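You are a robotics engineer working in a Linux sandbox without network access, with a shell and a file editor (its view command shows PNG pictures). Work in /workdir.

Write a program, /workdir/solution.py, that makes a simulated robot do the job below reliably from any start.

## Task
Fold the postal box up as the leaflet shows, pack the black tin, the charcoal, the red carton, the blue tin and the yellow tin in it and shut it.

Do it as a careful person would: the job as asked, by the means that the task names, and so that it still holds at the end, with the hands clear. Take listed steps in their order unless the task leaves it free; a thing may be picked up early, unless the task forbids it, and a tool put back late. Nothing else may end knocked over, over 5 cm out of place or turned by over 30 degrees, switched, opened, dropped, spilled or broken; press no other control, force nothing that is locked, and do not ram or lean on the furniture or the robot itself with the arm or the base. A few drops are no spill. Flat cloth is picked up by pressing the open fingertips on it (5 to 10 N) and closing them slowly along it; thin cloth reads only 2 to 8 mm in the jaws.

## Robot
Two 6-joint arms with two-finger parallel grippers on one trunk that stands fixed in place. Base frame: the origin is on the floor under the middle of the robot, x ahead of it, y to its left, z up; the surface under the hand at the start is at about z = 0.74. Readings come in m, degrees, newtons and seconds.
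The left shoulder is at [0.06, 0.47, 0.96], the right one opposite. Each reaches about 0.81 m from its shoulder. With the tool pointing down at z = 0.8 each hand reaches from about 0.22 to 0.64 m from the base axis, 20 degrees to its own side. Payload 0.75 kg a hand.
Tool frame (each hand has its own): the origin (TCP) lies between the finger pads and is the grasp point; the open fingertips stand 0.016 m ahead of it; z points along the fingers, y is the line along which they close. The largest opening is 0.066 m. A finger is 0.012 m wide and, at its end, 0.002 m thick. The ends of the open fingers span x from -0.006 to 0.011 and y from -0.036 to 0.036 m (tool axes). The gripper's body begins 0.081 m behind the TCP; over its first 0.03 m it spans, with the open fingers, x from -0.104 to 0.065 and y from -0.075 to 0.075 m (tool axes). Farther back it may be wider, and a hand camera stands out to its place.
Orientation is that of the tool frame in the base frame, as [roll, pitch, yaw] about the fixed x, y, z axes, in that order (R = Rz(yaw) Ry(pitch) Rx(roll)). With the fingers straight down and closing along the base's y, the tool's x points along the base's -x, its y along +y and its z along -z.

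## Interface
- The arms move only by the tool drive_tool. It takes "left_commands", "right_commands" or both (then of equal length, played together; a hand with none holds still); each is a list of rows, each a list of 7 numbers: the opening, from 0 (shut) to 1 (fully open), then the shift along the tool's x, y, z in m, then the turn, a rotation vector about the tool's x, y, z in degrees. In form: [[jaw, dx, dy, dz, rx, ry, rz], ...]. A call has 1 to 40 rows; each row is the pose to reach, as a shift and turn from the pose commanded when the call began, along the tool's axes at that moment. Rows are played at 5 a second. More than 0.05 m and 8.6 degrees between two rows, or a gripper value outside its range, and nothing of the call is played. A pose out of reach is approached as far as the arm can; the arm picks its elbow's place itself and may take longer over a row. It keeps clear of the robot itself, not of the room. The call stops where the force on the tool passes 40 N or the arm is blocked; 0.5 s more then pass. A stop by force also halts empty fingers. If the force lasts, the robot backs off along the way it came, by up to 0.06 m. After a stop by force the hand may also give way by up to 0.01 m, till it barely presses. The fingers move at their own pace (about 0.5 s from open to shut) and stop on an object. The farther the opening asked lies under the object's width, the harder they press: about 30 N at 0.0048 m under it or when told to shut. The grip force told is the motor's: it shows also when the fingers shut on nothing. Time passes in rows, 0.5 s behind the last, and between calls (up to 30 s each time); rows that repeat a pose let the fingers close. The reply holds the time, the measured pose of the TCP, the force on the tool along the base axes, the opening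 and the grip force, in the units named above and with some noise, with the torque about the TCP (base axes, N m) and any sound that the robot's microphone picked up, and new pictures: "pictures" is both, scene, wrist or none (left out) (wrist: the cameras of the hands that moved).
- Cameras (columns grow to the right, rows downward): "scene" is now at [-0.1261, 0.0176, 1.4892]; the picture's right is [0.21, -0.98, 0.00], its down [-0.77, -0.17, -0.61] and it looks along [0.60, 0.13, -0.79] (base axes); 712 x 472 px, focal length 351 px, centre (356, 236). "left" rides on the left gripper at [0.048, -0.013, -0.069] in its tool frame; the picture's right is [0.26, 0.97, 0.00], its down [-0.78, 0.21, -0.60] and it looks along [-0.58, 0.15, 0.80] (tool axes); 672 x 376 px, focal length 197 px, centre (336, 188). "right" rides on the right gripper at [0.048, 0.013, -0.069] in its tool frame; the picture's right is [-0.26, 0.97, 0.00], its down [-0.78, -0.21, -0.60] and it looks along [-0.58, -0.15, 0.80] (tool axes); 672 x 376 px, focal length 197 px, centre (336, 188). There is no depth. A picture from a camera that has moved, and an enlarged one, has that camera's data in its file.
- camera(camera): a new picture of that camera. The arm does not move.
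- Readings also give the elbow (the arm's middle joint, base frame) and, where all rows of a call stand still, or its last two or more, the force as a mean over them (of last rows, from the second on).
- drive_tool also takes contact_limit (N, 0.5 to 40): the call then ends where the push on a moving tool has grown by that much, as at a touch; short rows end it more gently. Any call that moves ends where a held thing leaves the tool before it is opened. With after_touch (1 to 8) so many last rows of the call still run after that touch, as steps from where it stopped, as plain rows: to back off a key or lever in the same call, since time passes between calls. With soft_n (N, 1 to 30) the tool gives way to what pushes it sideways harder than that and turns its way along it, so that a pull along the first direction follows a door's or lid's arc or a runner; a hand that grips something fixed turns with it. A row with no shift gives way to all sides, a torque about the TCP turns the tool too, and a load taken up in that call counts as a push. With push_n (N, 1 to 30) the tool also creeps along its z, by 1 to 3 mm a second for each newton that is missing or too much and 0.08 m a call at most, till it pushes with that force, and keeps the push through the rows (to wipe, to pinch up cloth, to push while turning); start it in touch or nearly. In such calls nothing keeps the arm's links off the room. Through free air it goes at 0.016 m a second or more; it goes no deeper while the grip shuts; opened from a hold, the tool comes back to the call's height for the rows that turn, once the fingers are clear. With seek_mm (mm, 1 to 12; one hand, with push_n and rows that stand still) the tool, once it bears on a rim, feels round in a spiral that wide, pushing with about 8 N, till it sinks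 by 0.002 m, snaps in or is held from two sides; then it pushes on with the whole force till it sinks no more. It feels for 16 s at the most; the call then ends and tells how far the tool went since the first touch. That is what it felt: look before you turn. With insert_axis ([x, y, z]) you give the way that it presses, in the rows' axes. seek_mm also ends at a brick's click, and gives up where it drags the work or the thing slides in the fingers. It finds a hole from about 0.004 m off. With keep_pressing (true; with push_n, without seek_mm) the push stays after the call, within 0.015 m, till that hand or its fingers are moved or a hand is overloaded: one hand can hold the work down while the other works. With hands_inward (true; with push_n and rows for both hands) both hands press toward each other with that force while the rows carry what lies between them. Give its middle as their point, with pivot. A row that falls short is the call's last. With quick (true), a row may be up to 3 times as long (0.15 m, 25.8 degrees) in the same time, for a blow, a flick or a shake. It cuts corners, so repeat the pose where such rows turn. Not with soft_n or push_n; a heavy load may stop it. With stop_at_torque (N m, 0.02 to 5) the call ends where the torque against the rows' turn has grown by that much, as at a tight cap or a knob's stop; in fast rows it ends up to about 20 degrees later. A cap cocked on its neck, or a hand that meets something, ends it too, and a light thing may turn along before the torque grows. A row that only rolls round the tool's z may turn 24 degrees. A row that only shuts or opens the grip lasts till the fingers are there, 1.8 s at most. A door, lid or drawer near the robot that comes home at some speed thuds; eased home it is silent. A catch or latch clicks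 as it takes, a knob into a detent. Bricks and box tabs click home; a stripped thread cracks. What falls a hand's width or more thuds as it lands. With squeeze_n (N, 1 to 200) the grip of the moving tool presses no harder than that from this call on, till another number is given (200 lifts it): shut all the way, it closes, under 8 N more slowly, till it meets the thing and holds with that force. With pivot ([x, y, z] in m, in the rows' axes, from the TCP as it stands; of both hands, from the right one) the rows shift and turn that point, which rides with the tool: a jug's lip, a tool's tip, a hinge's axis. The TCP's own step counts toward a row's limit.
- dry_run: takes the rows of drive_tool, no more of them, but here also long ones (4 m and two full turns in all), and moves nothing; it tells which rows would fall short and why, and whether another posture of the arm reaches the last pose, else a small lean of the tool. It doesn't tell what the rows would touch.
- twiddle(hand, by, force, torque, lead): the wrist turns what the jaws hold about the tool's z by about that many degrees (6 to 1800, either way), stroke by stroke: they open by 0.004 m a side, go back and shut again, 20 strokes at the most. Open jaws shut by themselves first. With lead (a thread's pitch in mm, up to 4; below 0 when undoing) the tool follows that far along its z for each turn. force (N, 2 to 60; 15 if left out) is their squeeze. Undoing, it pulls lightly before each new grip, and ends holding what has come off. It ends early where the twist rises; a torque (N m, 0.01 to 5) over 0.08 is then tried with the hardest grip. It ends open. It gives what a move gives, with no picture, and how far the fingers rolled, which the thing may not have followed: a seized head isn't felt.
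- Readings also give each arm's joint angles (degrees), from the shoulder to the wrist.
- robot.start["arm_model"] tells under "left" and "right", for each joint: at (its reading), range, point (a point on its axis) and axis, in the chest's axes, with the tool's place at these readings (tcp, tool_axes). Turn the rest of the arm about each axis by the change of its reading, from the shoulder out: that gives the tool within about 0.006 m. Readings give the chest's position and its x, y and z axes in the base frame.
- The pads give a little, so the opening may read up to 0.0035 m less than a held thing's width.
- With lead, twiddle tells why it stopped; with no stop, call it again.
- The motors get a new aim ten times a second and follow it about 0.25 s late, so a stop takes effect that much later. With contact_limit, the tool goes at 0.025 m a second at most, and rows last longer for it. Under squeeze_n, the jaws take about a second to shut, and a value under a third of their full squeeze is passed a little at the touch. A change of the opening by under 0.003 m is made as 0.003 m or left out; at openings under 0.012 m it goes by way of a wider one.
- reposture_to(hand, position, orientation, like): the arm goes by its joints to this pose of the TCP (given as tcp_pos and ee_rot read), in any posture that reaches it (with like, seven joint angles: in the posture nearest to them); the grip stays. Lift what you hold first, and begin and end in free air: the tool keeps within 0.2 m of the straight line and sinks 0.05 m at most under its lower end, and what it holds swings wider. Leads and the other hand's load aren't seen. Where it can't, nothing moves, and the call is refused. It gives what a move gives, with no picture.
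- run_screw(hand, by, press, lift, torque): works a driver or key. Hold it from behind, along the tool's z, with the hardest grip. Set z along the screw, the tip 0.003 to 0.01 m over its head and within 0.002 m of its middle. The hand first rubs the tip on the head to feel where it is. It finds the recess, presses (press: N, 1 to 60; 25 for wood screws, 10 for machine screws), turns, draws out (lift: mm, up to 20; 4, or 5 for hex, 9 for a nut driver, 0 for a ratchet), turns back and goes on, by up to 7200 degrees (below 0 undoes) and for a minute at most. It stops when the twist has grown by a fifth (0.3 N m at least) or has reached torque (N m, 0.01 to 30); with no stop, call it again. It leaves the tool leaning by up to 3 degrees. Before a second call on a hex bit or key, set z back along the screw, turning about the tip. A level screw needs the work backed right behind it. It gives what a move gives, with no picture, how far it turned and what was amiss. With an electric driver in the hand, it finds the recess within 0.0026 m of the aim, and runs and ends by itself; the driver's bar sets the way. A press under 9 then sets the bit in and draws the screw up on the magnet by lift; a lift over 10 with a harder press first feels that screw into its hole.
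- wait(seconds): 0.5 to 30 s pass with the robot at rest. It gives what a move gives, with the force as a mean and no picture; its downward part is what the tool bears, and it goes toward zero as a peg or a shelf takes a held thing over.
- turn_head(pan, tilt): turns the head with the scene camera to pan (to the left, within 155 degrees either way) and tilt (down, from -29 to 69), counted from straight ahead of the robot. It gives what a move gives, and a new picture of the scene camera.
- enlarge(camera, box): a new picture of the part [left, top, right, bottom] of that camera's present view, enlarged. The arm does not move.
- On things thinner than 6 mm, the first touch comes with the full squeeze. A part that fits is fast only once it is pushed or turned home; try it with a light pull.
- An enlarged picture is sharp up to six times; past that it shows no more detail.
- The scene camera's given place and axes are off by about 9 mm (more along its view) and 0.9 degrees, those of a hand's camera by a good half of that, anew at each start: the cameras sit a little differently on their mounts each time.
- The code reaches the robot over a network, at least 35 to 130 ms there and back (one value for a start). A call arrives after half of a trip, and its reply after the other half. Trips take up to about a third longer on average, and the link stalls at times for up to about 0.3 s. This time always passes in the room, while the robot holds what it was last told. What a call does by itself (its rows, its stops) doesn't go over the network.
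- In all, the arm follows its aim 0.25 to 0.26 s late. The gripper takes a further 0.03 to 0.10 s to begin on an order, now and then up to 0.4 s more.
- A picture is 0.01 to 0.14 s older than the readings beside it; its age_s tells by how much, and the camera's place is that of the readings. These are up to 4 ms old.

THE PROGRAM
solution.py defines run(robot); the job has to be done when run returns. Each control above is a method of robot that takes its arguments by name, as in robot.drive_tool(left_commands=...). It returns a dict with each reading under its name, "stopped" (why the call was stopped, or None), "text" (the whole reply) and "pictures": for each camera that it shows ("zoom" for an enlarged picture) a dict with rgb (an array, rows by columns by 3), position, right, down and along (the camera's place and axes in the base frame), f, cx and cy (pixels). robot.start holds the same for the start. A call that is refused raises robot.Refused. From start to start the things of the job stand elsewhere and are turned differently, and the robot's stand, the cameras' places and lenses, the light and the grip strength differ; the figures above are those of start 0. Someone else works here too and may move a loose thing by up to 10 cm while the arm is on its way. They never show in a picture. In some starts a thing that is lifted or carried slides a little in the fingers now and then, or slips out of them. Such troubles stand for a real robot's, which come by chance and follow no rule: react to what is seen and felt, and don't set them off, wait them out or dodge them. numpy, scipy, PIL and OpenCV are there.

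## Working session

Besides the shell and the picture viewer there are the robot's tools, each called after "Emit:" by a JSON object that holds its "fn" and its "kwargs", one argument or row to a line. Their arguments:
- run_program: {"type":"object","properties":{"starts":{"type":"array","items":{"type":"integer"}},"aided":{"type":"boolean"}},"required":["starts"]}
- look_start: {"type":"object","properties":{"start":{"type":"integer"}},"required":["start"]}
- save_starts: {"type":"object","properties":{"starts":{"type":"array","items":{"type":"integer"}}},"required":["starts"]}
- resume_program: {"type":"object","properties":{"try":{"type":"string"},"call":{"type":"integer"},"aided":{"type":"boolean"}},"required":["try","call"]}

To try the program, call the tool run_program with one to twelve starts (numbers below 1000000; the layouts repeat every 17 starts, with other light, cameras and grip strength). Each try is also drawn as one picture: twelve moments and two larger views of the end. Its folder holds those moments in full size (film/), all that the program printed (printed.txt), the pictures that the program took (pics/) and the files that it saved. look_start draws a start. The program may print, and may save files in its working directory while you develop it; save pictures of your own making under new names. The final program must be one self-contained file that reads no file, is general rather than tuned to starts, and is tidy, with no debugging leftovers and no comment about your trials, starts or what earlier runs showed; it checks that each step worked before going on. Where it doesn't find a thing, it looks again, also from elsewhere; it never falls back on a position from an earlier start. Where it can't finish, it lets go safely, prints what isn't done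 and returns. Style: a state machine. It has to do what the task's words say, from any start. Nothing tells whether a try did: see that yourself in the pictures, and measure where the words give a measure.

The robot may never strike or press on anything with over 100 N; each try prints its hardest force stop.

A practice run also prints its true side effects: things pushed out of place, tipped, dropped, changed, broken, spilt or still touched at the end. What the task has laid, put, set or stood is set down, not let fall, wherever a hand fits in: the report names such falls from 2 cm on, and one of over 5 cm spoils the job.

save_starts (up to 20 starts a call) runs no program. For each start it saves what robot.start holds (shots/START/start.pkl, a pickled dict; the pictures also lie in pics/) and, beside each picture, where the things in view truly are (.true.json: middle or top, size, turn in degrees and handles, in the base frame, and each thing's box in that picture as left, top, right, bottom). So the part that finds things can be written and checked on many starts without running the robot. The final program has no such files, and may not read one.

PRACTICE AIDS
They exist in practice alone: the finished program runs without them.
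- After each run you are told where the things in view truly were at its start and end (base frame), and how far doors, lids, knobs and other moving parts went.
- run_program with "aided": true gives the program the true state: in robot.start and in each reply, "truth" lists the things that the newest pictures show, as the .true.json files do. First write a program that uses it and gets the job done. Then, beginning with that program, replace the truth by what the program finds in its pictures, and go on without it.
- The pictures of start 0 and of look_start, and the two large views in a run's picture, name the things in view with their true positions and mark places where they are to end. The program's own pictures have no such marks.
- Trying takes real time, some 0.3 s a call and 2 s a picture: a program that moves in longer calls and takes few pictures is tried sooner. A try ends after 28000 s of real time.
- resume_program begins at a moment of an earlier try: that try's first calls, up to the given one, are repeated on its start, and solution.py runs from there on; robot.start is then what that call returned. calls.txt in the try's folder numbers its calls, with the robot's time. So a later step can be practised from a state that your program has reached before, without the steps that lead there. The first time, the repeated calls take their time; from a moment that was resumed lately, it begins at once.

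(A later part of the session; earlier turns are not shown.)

```bash
cd /workdir && ls runs/074_start14/film runs/074_start14/pics | tr '\n' ' '; tail -22 runs/074_start14/calls.txt | head -12;  cat dev/see.py | head -40
```

```text
runs/074_start14/film: 00_647s.png 01_682s.png 02_682s.png 03_718s.png 04_758s.png 05_801s.png 06_801s.png 07_819s.png 08_823s.png 09_827s.png 10_827s.png 11_827s.png  runs/074_start14/pics: 444_zoom.json 444_zoom.png 465_zoom.json 465_zoom.png 486_zoom.json 486_zoom.png 507_zoom.json 507_zoom.png 508_scene.json 508_scene.png 509_zoom.json 509_zoom.png 512_zoom.json 512_zoom.png 513_scene.json 513_scene.png 514_zoom.json 514_zoom.png 517_zoom.json 517_zoom.png 518_scene.json 518_scene.png 519_zoom.json 519_zoom.png 441 804.3 s drive_tool
442 805.6 s drive_tool
443 806.6 s drive_tool
444 807.4 s drive_tool
445 809.8 s drive_tool
446 811.2 s drive_tool
447 812.1 s reposture_to
448 814.9 s reposture_to
449 817.2 s reposture_to
450 817.5 s enlarge
451 818.7 s camera
452 818.9 s enlarge
for f in ('a_geom','b_arm','c_model','d_see','e_sight'): exec(open(f'/workdir/src/{f}.py').read())
import pickle,json,copy,time
np.set_printoptions(precision=3, suppress=True, linewidth=200)
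def loadpic(path):
    c=json.load(open(path.replace('.png','.json'))); c['rgb']=cv2.imread(path)[:,:,::-1].copy(); return c
def moved(view,x):
    v=copy.copy(view); v.R=from_rotvec(x[:3])@view.R; v.eye=view.eye+x[3:6]; return v
def draw(view,box,k=2):
    im=cv2.resize(view.rgb.astype(np.uint8),None,fx=k,fy=k,interpolation=cv2.INTER_CUBIC)[:,:,::-1].copy()
    for u,v in view.outline(box,box.edges(view.eye)):
        if abs(u)<5000 and abs(v)<5000: cv2.circle(im,(int((u+0.5)*k*16-8),int((v+0.5)*k*16-8)),20,(0,0,255),-1,cv2.LINE_AA,4)
    return im
def sheet(ims,cols=2,path='/tmp/a.png'):
    h=max(i.shape[0] for i in ims); w=max(i.shape[1] for i in ims); rows=(len(ims)+cols-1)//cols; W=np.zeros((h*rows,w*cols,3),np.uint8)
    for i,m in enumerate(ims): W[i//cols*h:i//cols*h+m.shape[0],i%cols*w:i%cols*w+m.shape[1]]=m
    cv2.imwrite(path,W)
```

```bash
cd /workdir && ls && wc -l src/*.py dev/*.py
```

```text
__pycache__
dev
pics
runs
shots
solution.py
src
start0
   126 src/a_geom.py
   394 src/b_arm.py
   227 src/c_model.py
   309 src/d_see.py
   149 src/e_sight.py
   187 src/f_sides.py
    79 src/g_ears.py
   171 src/h_front.py
   149 src/i_lid.py
   120 src/j_pack.py
    91 src/k_shut.py
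    91 src/l_move.py
   227 src/z_run.py
    48 dev/ba.py
    22 dev/c1.py
    13 dev/c2.py
     4 dev/c3.py
    25 dev/camerr.py
   127 dev/dbg.py
    19 dev/e1.py
    43 dev/e10.py
    15 dev/e11.py
    33 dev/e12.py
    30 dev/e13.py
    20 dev/e14.py
    19 dev/e15.py
    33 dev/e16.py
    17 dev/e2.py
    19 dev/e3.py
    25 dev/e4.py
    16 dev/e5.py
    18 dev/e6.py
    20 dev/e7.py
    32 dev/e8.py
    33 dev/e9.py
     4 dev/f1.py
    44 dev/fake.py
     1 dev/full.py
     6 dev/g1.py
    12 dev/g2.py
    19 dev/g3.py
    19 dev/g4.py
     6 dev/g5.py
    16 dev/g6.py
    14 dev/g7.py
    36 dev/kin.py
    68 dev/lib0.py
    15 dev/m1.py
    15 dev/m2.py
    26 dev/m3.py
    13 dev/m4.py
    23 dev/m5.py
    18 dev/m6.py
    15 dev/m7.py
     9 dev/m8.py
    14 dev/mk.py
    12 dev/mont.py
    11 dev/off.py
    10 dev/ov.py
     6 dev/plot.py
    21 dev/rect.py
   109 dev/rig1.py
    49 dev/s1.py
     9 dev/s2.py
    25 dev/s3.py
    16 dev/see.py
    22 dev/sim.py
    22 dev/t1.py
     2 dev/t2.py
  3658 total
```

```bash
cd /workdir && cat src/a_geom.py src/b_arm.py
```

```text
import copy
import itertools
import math
import re
from collections import Counter, namedtuple
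from contextlib import suppress
from functools import partial

import cv2
import numpy as np
from scipy.spatial.distance import cdist
from scipy.spatial.transform import Rotation

# ---------------------------------------------------------------- geometry

X, Y, Z = np.eye(3)


def sin(a):
    return np.sin(np.radians(a))


def cos(a):
    return np.cos(np.radians(a))


def unit(v):
    v = np.asarray(v, float)
    return v / np.linalg.norm(v)


def turn(axis, angle):
    """Rotation matrix about a unit axis; all angles are in degrees."""
    x, y, z = axis
    k = np.array([[0, -z, y], [z, 0, -x], [-y, x, 0]], float)
    a = math.radians(angle)
    return np.eye(3) + math.sin(a) * k + (1 - math.cos(a)) * k @ k


def from_rotvec(v):
    return Rotation.from_rotvec(np.asarray(v, float), degrees=True).as_matrix()


def to_rotvec(R):
    return Rotation.from_matrix(R).as_rotvec(degrees=True)


def wrap(a):
    return (a + 180) % 360 - 180


def steps(a, b, size):
    """Values from a (left out) to b that lie at most size apart."""
    return np.linspace(a, b, max(1, math.ceil(abs(b - a) / size)) + 1)[1:]


# -------------------------------------------------------------- kinematics

SHOULDER = {'left': np.array([0.06, 0.47, 0.96]), 'right': np.array([0.06, -0.47, 0.96])}
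MIRROR = {'left': -1, 'right': 1}
UPPER_ARM, FOREARM, HAND = np.array([0.0595, 0, 0.3]), 0.3, 0.1998
JOINT_RANGE = np.array([[-172, 172], [-100, 68.5], [35, 174], [-172, 172], [-102, 123], [-170, 170]], float)
STRAIGHT_WRIST = 12
JOINT_STIFFNESS = np.array([150, 260, 220, 30, 128, 15.0])
OPEN = 0.066
TIP = np.array([0.0025, 0, 0.0155])
HAND_CORNERS = np.array([(x, y, z) for x, w in ((-0.104, 0.025), (0.0, 0.075), (0.065, 0.015))
                         for y in (-w, w) for z in (-0.081, -0.111)])
HAND_BODY = np.vstack([HAND_CORNERS, [(0.055, y, -0.06) for y in (-0.02, 0.02)],
                       [(x, y, z) for x in (-0.04, 0.04) for y in (-0.04, 0.04) for z in (-0.16, -0.22)]])
FINGERS = np.array([(x * f, side * (0.035 + 0.035 * f), 0.016 - 0.09 * f)
                    for f in (0, 0.33, 0.67, 1) for x in (-0.03, 0.03) for side in (-1, 0, 1)])
HAND_POINTS = np.vstack([HAND_BODY, FINGERS])
PARKING = {'left': (0.28, 0.45, 0.95), 'right': (0.28, -0.58, 0.95)}
PLATE_EDGE, PLATE_TOP, TABLE = 0.186, 0.853, 0.74
APART = 0.04
NOBODY = np.full((1, 3), 9.0)


def forward(hand, q):
    m = MIRROR[hand]
    R = turn(Z, m * q[0]) @ turn(Y, q[1])
    elbow = SHOULDER[hand] + R @ UPPER_ARM
    R = R @ turn(Y, q[2])
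    wrist = elbow + R[:, 2] * FOREARM
    R = R @ turn(Z, m * q[3]) @ turn(Y, q[4]) @ turn(Z, m * q[5])
    return wrist + R[:, 2] * HAND, R


def inverse(hand, p, R, near=None):
    m = MIRROR[hand]
    w = p - R[:, 2] * HAND - SHOULDER[hand]
    upper = np.linalg.norm(UPPER_ARM)
    bend = math.degrees(math.atan2(UPPER_ARM[0], UPPER_ARM[2]))
    el = math.acos(np.clip((w @ w - upper ** 2 - FOREARM ** 2) / (2 * upper * FOREARM), -1, 1))
    lean = math.atan2(math.hypot(w[0], w[1]), w[2]) - math.atan2(FOREARM * math.sin(el), upper + FOREARM * math.cos(el))
    q1, q2, q3 = math.degrees(math.atan2(w[1], w[0])), math.degrees(lean) - bend, math.degrees(el) + bend
    M = (turn(Z, q1) @ turn(Y, q2 + q3)).T @ R
    q4, q5, q6 = np.degrees([math.atan2(M[1, 2], M[0, 2]), math.acos(np.clip(M[2, 2], -1, 1)),
                             math.atan2(M[2, 1], -M[2, 0])])
    q = np.array([m * q1, q2, q3, m * q4, q5, m * q6])
    if near is None:
        return q
    flipped = np.array([*q[:3], wrap(q[3] + 180), -q5, wrap(q[5] + 180)])
    return min(q, flipped, key=lambda c: np.abs(c - near).sum())


def jacobian(hand, q):
    p, R = forward(hand, q)
    J = np.zeros((6, 6))
    for k in range(6):
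        p1, R1 = forward(hand, q + 0.01 * np.eye(6)[k])
        J[:3, k] = (p1 - p) / math.radians(0.01)
        D = R1 @ R.T
        J[3:, k] = np.array([D[2, 1], D[0, 2], D[1, 0]]) / math.radians(0.01)
    return J


def joint_lag(hand, q):
    """Sag of the joints and half the width of their friction band, in degrees."""
    p, R = forward(hand, q)
    r = np.hypot(*(p - 0.7 * HAND * R[:, 2] - SHOULDER[hand])[:2])
    return (np.array([-0.02, 0.03 + 2.85 * r, 0.3, 0, 0, 0]),
            np.array([0.13, 0.78 + 0.95 * r, 0.35, 0.25, 0.33, 0.2]))


# -------------------------------------------------------------------- arms

class Setback(Exception):
    """A step went wrong; the hands have to get clear and the step be tried again."""


# A waypoint: tool position and axes, opening to ask for, the wrench the tool is to exert,
# and whether it is meant to go in among the things on the table.
Way = namedtuple('Way', 'p R opening wrench picking', defaults=[False])
NO_WRENCH = np.zeros(6)
FLIPS = np.eye(3), turn(Z, 180)


def tool_axes(across, lean=0.0, pitch=0.0):
    """Fingers down and closing along `across`; the tips lean that way and pitch to its left."""
    y = unit(across)
    R = np.column_stack([np.cross(y, -Z), y, -Z])
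    return turn(np.cross(y, Z), lean) @ turn(y, pitch) @ R


def tip_way(point, R, opening, finger=0, force=None, ask=None):
    """Waypoint with the tip of one finger (-1 or 1 along the tool's y; 0: between them) at a point."""
    offset = R @ (TIP + Y * finger * opening / 2)
    wrench = NO_WRENCH if force is None else np.r_[force, np.cross(offset, force)]
    return Way(np.asarray(point, float) - offset, R, opening if ask is None else ask, wrench)


def outward(hand, p):
    return unit((p - SHOULDER[hand]) * (1, 1, 0))


def camera_axes(picture):
    return np.column_stack([picture['right'], picture['down'], picture['along']])


def shifted(way, d):
    return way._replace(p=way.p + d)


class Arm:
    """One arm. Its soft joints trail their aim, so each aim is led by the expected lag.

    Waypoints are true poses; `errors` holds how the arm and its camera differ from their readings.
    They are given for a tool whose y axis may point either way along the closing line;
    `flip` tells which of the two the wrist really takes.
    """

    # Joint offsets (6), shift (3) and tilt (2) of the shoulder, stretch of the links, turn (3) and shift (3) of the camera.
    ERROR_SPREAD = np.array([0.6, 1, 1, 2, 3, 2, *[0.008] * 3, 0.4, 0.4, 0.012, *[0.4] * 3, *[0.006] * 3])

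    def __init__(self, rig, hand):
        self.rig, self.hand = rig, hand
        self.errors = np.zeros(len(self.ERROR_SPREAD))
        self.flip = np.eye(3)
        self.aim = self.read()
        self.load = np.zeros(6)
        self.way = Way(*self.aim, self.opening, NO_WRENCH)

    def reading(self, name):
        return self.rig.readings[self.hand + '_' + name]

    def read(self):
        return (np.array(self.reading('tcp_pos')),
                Rotation.from_euler('xyz', self.reading('ee_rot'), degrees=True).as_matrix())

    @property
    def other(self):
        return self.rig.left if self is self.rig.right else self.rig.right

    @property
    def opening(self):
        return self.reading('width')

    @property
    def joints(self):
        return inverse(self.hand, *self.read(), np.delete(self.reading('joint angles'), 2))

    def pose_at(self, q, errors=None):
        """Where the tool truly is when the joints read q."""
        e = self.errors if errors is None else errors
        p, R = forward(self.hand, q + e[:6])
        shoulder, tilt = SHOULDER[self.hand], turn(X, e[9]) @ turn(Y, e[10])
        wrist = shoulder + e[6:9] + tilt @ (p - R[:, 2] * HAND - shoulder) * (1 + e[11])
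        return wrist + tilt @ R[:, 2] * HAND, tilt @ R

    def joints_for(self, way, near=None, flip=None):
        """What the joints read when the tool is truly at the waypoint."""
        e, R = self.errors, way.R @ (self.flip if flip is None else flip)
        shoulder, tilt = SHOULDER[self.hand], turn(X, e[9]) @ turn(Y, e[10])
        wrist = way.p + way.R @ TIP - R @ (TIP + Z * HAND)
        wrist, R = shoulder + tilt.T @ (wrist - shoulder - e[6:9]) / (1 + e[11]), tilt.T @ R
        return inverse(self.hand, wrist + R[:, 2] * HAND, R, near) - e[:6]

    @property
    def here(self):
        """The measured pose as a waypoint."""
        p, R = self.pose_at(self.joints)
        return Way(p + R @ TIP - R @ self.flip @ TIP, R @ self.flip, self.way.opening, NO_WRENCH)

    def tip(self, finger=0):
        p, R = self.here[:2]
        return p + R @ (TIP + Y * finger * self.opening / 2)

    def camera_pose(self, q, picture, errors=None):
        """The true place and axes of the hand's camera for a picture that was taken at q."""
        e = self.errors if errors is None else errors
        (p0, R0), (p, R) = forward(self.hand, q), self.pose_at(q, e)
        return (p + R @ (R0.T @ (picture['position'] - p0) + e[15:18]),
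                R @ turn(X, e[12]) @ turn(Y, e[13]) @ turn(Z, e[14]) @ R0.T @ camera_axes(picture))

    def load_of(self, q, way):
        """How far the joints have to be aimed beyond q for the tool to exert the waypoint's wrench."""
        if not way.wrench.any():
            return np.zeros(6)
        return np.degrees(jacobian(self.hand, q).T @ way.wrench / JOINT_STIFFNESS)

    def strain(self, ways, flip, beside=None):
        """How near the waypoints come to the arm's limits, a straight wrist, the robot, the table and the other arm.

        Over 0 is too near. `beside` holds the other arm's body if that will not stay where it is now.
        """
        worst, q = -1e3, None
        beside = self.other.body(self.other.joints) if beside is None else beside
        for way in ways:
            last, q = q, self.joints_for(way, q, flip)
            jump = 0 if last is None else np.abs(q - last)[[3, 5]].max()
            worst = max(worst, (JOINT_RANGE[:, 0] - q).max(), (q - JOINT_RANGE[:, 1]).max(), jump - 200,
                        STRAIGHT_WRIST - q[4])
            if worst > 0:
                break
            aim = q + self.load_of(q, way)
            p, R = forward(self.hand, q)
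            x, _, z = (p + HAND_POINTS @ R.T).T
            crowding = max(np.minimum(PLATE_EDGE - x, PLATE_TOP - z).max(), -self.rig.leeway(way, flip),
                           APART - cdist(self.body(q), beside).min())
            worst = max(worst, (JOINT_RANGE[:, 0] - aim).max(), (aim - JOINT_RANGE[:, 1]).max(), crowding * 1000)
            if worst > 0:
                break
        return worst

    def best_flip(self, ways, camera=None, beside=None):
        """The way round of the wrist for these waypoints; camera is the side for the hand's camera."""
        def cost(flip):
            side = 0 if camera is None else -25 * np.sign((ways[0].R @ flip)[:, 0] @ camera)
            roll = max(abs(self.joints_for(w, None, flip)[5]) for w in ways)
            return 1000 * (self.strain(ways, flip, beside) > 0) + 4 * side + roll
        return min(FLIPS, key=cost)

    def can(self, ways, beside=None):
        return any(self.strain(ways, flip, beside) <= 0 for flip in FLIPS)

    def first_that_fits(self, ways_for, options, beside=None):
        """The first of the options whose waypoints lie within the arm's reach."""
        for option in options:
            if self.can(ways_for(option), beside):
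                return option
        raise Setback(f'out of the {self.hand} arm\'s reach')

    def body_along(self, ways, flip):
        return np.vstack([self.body(self.joints_for(way, None, flip)) for way in ways])

    def body(self, q):
        """Points on the hand and the forearm."""
        p, R = self.pose_at(q)
        m = MIRROR[self.hand]
        elbow = SHOULDER[self.hand] + turn(Z, m * q[0]) @ turn(Y, q[1]) @ UPPER_ARM
        return np.vstack([p + HAND_POINTS @ R.T, np.linspace(p - HAND * R[:, 2], elbow, 8)])

    def clearance(self, q0, q1):
        """The least room that the hand has on the joints' straight way between two postures."""
        swept = np.vstack([self.body(q) for q in np.linspace(q0, q1, 14)])
        return min(self.rig.room(swept).min(), cdist(swept, self.other.body(self.other.joints)).min() - APART)

    def route(self, q0, q1):
        """Postures that lead from one to another, by way of higher ones where that gives more room."""
        def raised(q, h):
            p, R = self.pose_at(q)
            return self.joints_for(Way(p + h * (Z - 0.3 * outward(self.hand, p)), R, 0, NO_WRENCH), q, np.eye(3))

        def room(route):
            within = all(((JOINT_RANGE[:, 0] < q) & (q < JOINT_RANGE[:, 1])).all() for q in route[:-1])
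            return min(0.02, *(self.clearance(a, b) for a, b in zip([q0] + route, route))) if within else -1

        routes = [[q1]] + [r for h in (0.06, 0.12, 0.18) for r in
                           ([raised(q0, h), q1], [raised(q1, h), q1], [raised(q0, h), raised(q1, h), q1])]
        enough = min(0.02, self.clearance(q0, q0), self.clearance(q1, q1)) - 0.002
        return next((r for r in routes if room(r) >= enough), None) or max(routes, key=room)

    def reposture(self, q, halvings=3):
        p, R = forward(self.hand, q)
        try:
            self.rig.call('reposture_to', hand=self.hand, position=p.tolist(), like=np.insert(q, 2, 0).tolist(),
                          orientation=Rotation.from_matrix(R).as_euler('xyz', degrees=True).tolist())
            self.aim = p, R
        except Setback:
            if not halvings:
                raise
            self.reposture((self.joints + q) / 2, halvings - 1)
            self.reposture(q, halvings - 1)

    def jump(self, way, then=(), camera=None, flip=None):
        """Go by the joints to a waypoint in free air, in a posture that suits the waypoints after it."""
        flip = self.best_flip([way, *then], camera) if flip is None else flip
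        if self.strain([way, *then], flip) > 0:
            raise Setback(f'out of the {self.hand} arm\'s reach')
        for q in self.route(self.joints, self.joints_for(way, None, flip)):
            self.reposture(q)
        self.flip, self.load = flip, np.zeros(6)
        self.rig.trail = [paths for paths in self.rig.trail if self not in paths]
        self.way = way._replace(opening=self.way.opening, wrench=NO_WRENCH)

    def park(self):
        """Go to where the arm hides nothing from the head's camera."""
        way = tip_way(PARKING[self.hand], tool_axes(Y), OPEN)
        if np.linalg.norm(self.way.p - way.p) > 0.01:
            self.jump(way)

    def settle(self):
        """After a stop, take the pose that the arm has got to as its aim."""
        self.way, self.load = self.here, np.zeros(6)
        q = self.joints
        with suppress(Setback):
            self.reposture(q - joint_lag(self.hand, q)[0], 0)

    def let_go(self):
        for move in (lambda: self.grip(min(OPEN, self.opening + 0.02), squeeze_n=200),
                     lambda: self.shift(0.04 * Z - 0.04 * self.way.R[:, 2])):
            with suppress(Setback):
                self.settle()
                move()

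    def path(self, ways, step=0.03, twist=6.5):
        """The waypoints with more put between them, one for each row."""
        out, a = [], self.way
        for b in ways:
            v = to_rotvec(a.R.T @ b.R)
            n = max(1, math.ceil(max(np.linalg.norm(b.p - a.p) / step, np.linalg.norm(v) / twist)))
            for k in range(1, n + 1):
                t = k / n
                out.append(Way(a.p + t * (b.p - a.p), a.R @ from_rotvec(t * v),
                               a.opening + t * (b.opening - a.opening), a.wrench + t * (b.wrench - a.wrench)))
            a = b
        return out

    def lead(self, path):
        """The aims that make the arm follow a path."""
        q = self.joints
        aim = inverse(self.hand, *self.aim, q) - self.load
        aims = []
        for way in path:
            goal = self.joints_for(way, q)
            sag, play = joint_lag(self.hand, goal)
            moving = np.clip(np.abs(goal - q) / 0.12, 0, 1)
            resting = np.clip(aim, goal - sag - play, goal - sag + play)
            aim = moving * (goal - sag + play * np.sign(goal - q)) + (1 - moving) * resting
            q = np.where(moving >= 1, goal, q)
            self.load = self.load_of(goal, way)
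            aims.append((*forward(self.hand, aim + self.load), way.opening))
        self.way = path[-1]
        return aims

    def move(self, *ways, step=0.03, twist=6.5, **options):
        return self.rig.follow({self: self.path(ways, step, twist)}, **options)

    def shift(self, d, **options):
        return self.move(shifted(self.way, d), **options)

    def grip(self, opening, rows=3, **options):
        return self.move(*[self.way._replace(opening=opening)] * rows, **options)

    def land(self, finger=0, depth=0.03):
        """Lower the hand till a fingertip bears on something; returns where that tip is."""
        for _ in range(math.ceil(depth / 0.005)):
            before = self.tip(finger)[2]
            self.shift(-0.005 * Z, step=0.0025)
            if self.here.p[2] - self.way.p[2] > 0.003 and before - self.tip(finger)[2] < 0.0025:
                self.way = self.here
                return self.tip(finger)
        raise Setback('felt nothing under the finger')

    def press(self, force, finger=0):
        """Bear on the work with the fingertip where it stands."""
        way = tip_way(self.tip(finger), self.here.R, self.opening, finger, force, self.way.opening)
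        self.move(way._replace(wrench=way.wrench / 2), way)


class Rig:
    """The robot with its two arms and its latest readings."""

    def __init__(self, robot):
        self.robot, self.readings = robot, robot.start
        self.left, self.right = Arm(self, 'left'), Arm(self, 'right')
        self.box, self.table, self.goods = None, None, {}
        self.trail, self.clicks = [], 0

    def call(self, name, **arguments):
        try:
            reply = getattr(self.robot, name)(**arguments)
        except self.robot.Refused as refusal:
            raise Setback(f'{name} was refused: {refusal}')
        if 'left_tcp_pos' in reply:
            self.readings = reply
        self.clicks += sum(line.count('click') for line in reply['text'].splitlines() if 'heard' in line)
        self.note(name, reply)  # dev
        return reply

    def room(self, points):
        """How far each point is from the box, the things on the table and what stands behind them."""
        gap = points[:, 2] - TABLE - 0.03
        if self.table is not None:
            gap = np.minimum(gap, self.table.gap(points))
        return gap if self.box is None else np.minimum(gap, self.box.distance(points))

    def level_under(self, good):
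        """What a good at this place stands on: another good, the box's floor, the board or the table."""
        for other in self.goods.values():
            if other.name != good.name and self.box.holds(other) and other.distance(good(0, 0, 0.005)[None])[0] < 0.008:
                return other['z'] + other.height
        if self.box.holds(good):
            return TABLE + CARD
        return TABLE if self.table is not None and self.table.apart[Table.cells(good.centre)] > 0 else BOARD

    def gap(self, points, picking=False):
        """The least room between these points and the things on the table, the box left out."""
        low = points[points[:, 2] < TABLE + 0.06]
        goods = [good for good in self.goods.values() if len(low) and not picking and not self.box.holds(good)]
        return min([self.table.gap(points, picking).min()] + [good.distance(low).min() - 0.005 for good in goods])

    def leeway(self, way, flip):
        """The least room between a hand and the table with its things. Low fingertips need the table under them."""
        fingers = FINGERS - np.sign(FINGERS) * Y * (OPEN - way.opening) / 2
        points = way.p + np.vstack([HAND_BODY, fingers]) @ (way.R @ flip).T
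        least = points[:len(HAND_CORNERS), 2].min() - TABLE - 0.004
        if self.table is None:
            return least
        tips = way.p + np.array([TIP + Y * side * way.opening / 2 for side in (-1, 1)]) @ way.R.T
        return min(least, self.gap(points, way.picking),
                   np.maximum(tips[:, 0] - self.table.edge - 0.008, tips[:, 2] - TABLE - 0.0035).min())

    def rows_for(self, paths):
        """The arms' aims for their paths, equal in number and no farther apart than rows may be."""
        n = max(len(path) for path in paths.values())
        aims = {arm: [arm.aim] + arm.lead(path + path[-1:] * (n - len(path))) for arm, path in paths.items()}
        rows = {arm: [] for arm in paths}
        for k in range(n):
            moves = {arm: (a[k + 1][0] - a[k][0], to_rotvec(a[k][1].T @ a[k + 1][1])) for arm, a in aims.items()}
            parts = max(1, *(math.ceil(max(np.linalg.norm(d) / 0.049, np.linalg.norm(v) / 8.4))
                             for d, v in moves.values()))
            for arm, (d, v) in moves.items():
                p, R = aims[arm][k][:2]
                rows[arm] += [(p + d * i / parts, R @ from_rotvec(v * i / parts), aims[arm][k + 1][2])
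                              for i in range(1, parts + 1)]
        return rows

    def follow(self, paths, carrying=False, **options):
        """Play the arms' paths together. Card that comes and goes between the fingers does not end them."""
        self.trail.append({arm: [arm.way, *path] for arm, path in paths.items()})
        rows, reply = self.rows_for(paths), None
        while any(rows.values()):
            commands = {}
            for arm, ahead in rows.items():
                p0, R0 = arm.aim
                commands[arm.hand + '_commands'] = [
                    [float(np.clip(w / OPEN, 0, 1)), *(R0.T @ (p - p0)).tolist(), *to_rotvec(R0.T @ R).tolist()]
                    for p, R, w in ahead[:40]]
            reply = self.call('drive_tool', **commands, **options)
            stop, played = reply['stopped'] or '', 40
            if stop and (carrying or 'left the tool' not in stop) or 'out of reach' in reply['text']:
                raise Setback(stop or 'a hand fell short of its path')
            if stop:
                played = int(re.search(r'row (\d+)', stop)[1])
            for arm, ahead in rows.items():
                arm.aim = ahead[:played][-1][:2]
                if stop:
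                    arm.reposture(inverse(arm.hand, *arm.aim, arm.joints), 0)
            rows = {arm: ahead[played:] for arm, ahead in rows.items()}
        return reply

    def back_out(self):
        """Take the hands back the way they came, which also sets down and lets go of what they hold."""
        trail, arms = self.trail, (self.left, self.right)
        for arm in arms:
            arm.settle()
        for paths in trail[-1:]:
            for arm, path in paths.items():
                del path[1 + min(range(len(path)), key=lambda k: np.linalg.norm(path[k].p - arm.way.p)):]
        try:
            for paths in trail[::-1]:
                self.follow({arm: [way._replace(wrench=NO_WRENCH) for way in path[::-1]] for arm, path in paths.items()},
                            squeeze_n=200)
        except Setback:
            for arm in arms:
                arm.let_go()
        self.trail = []
```

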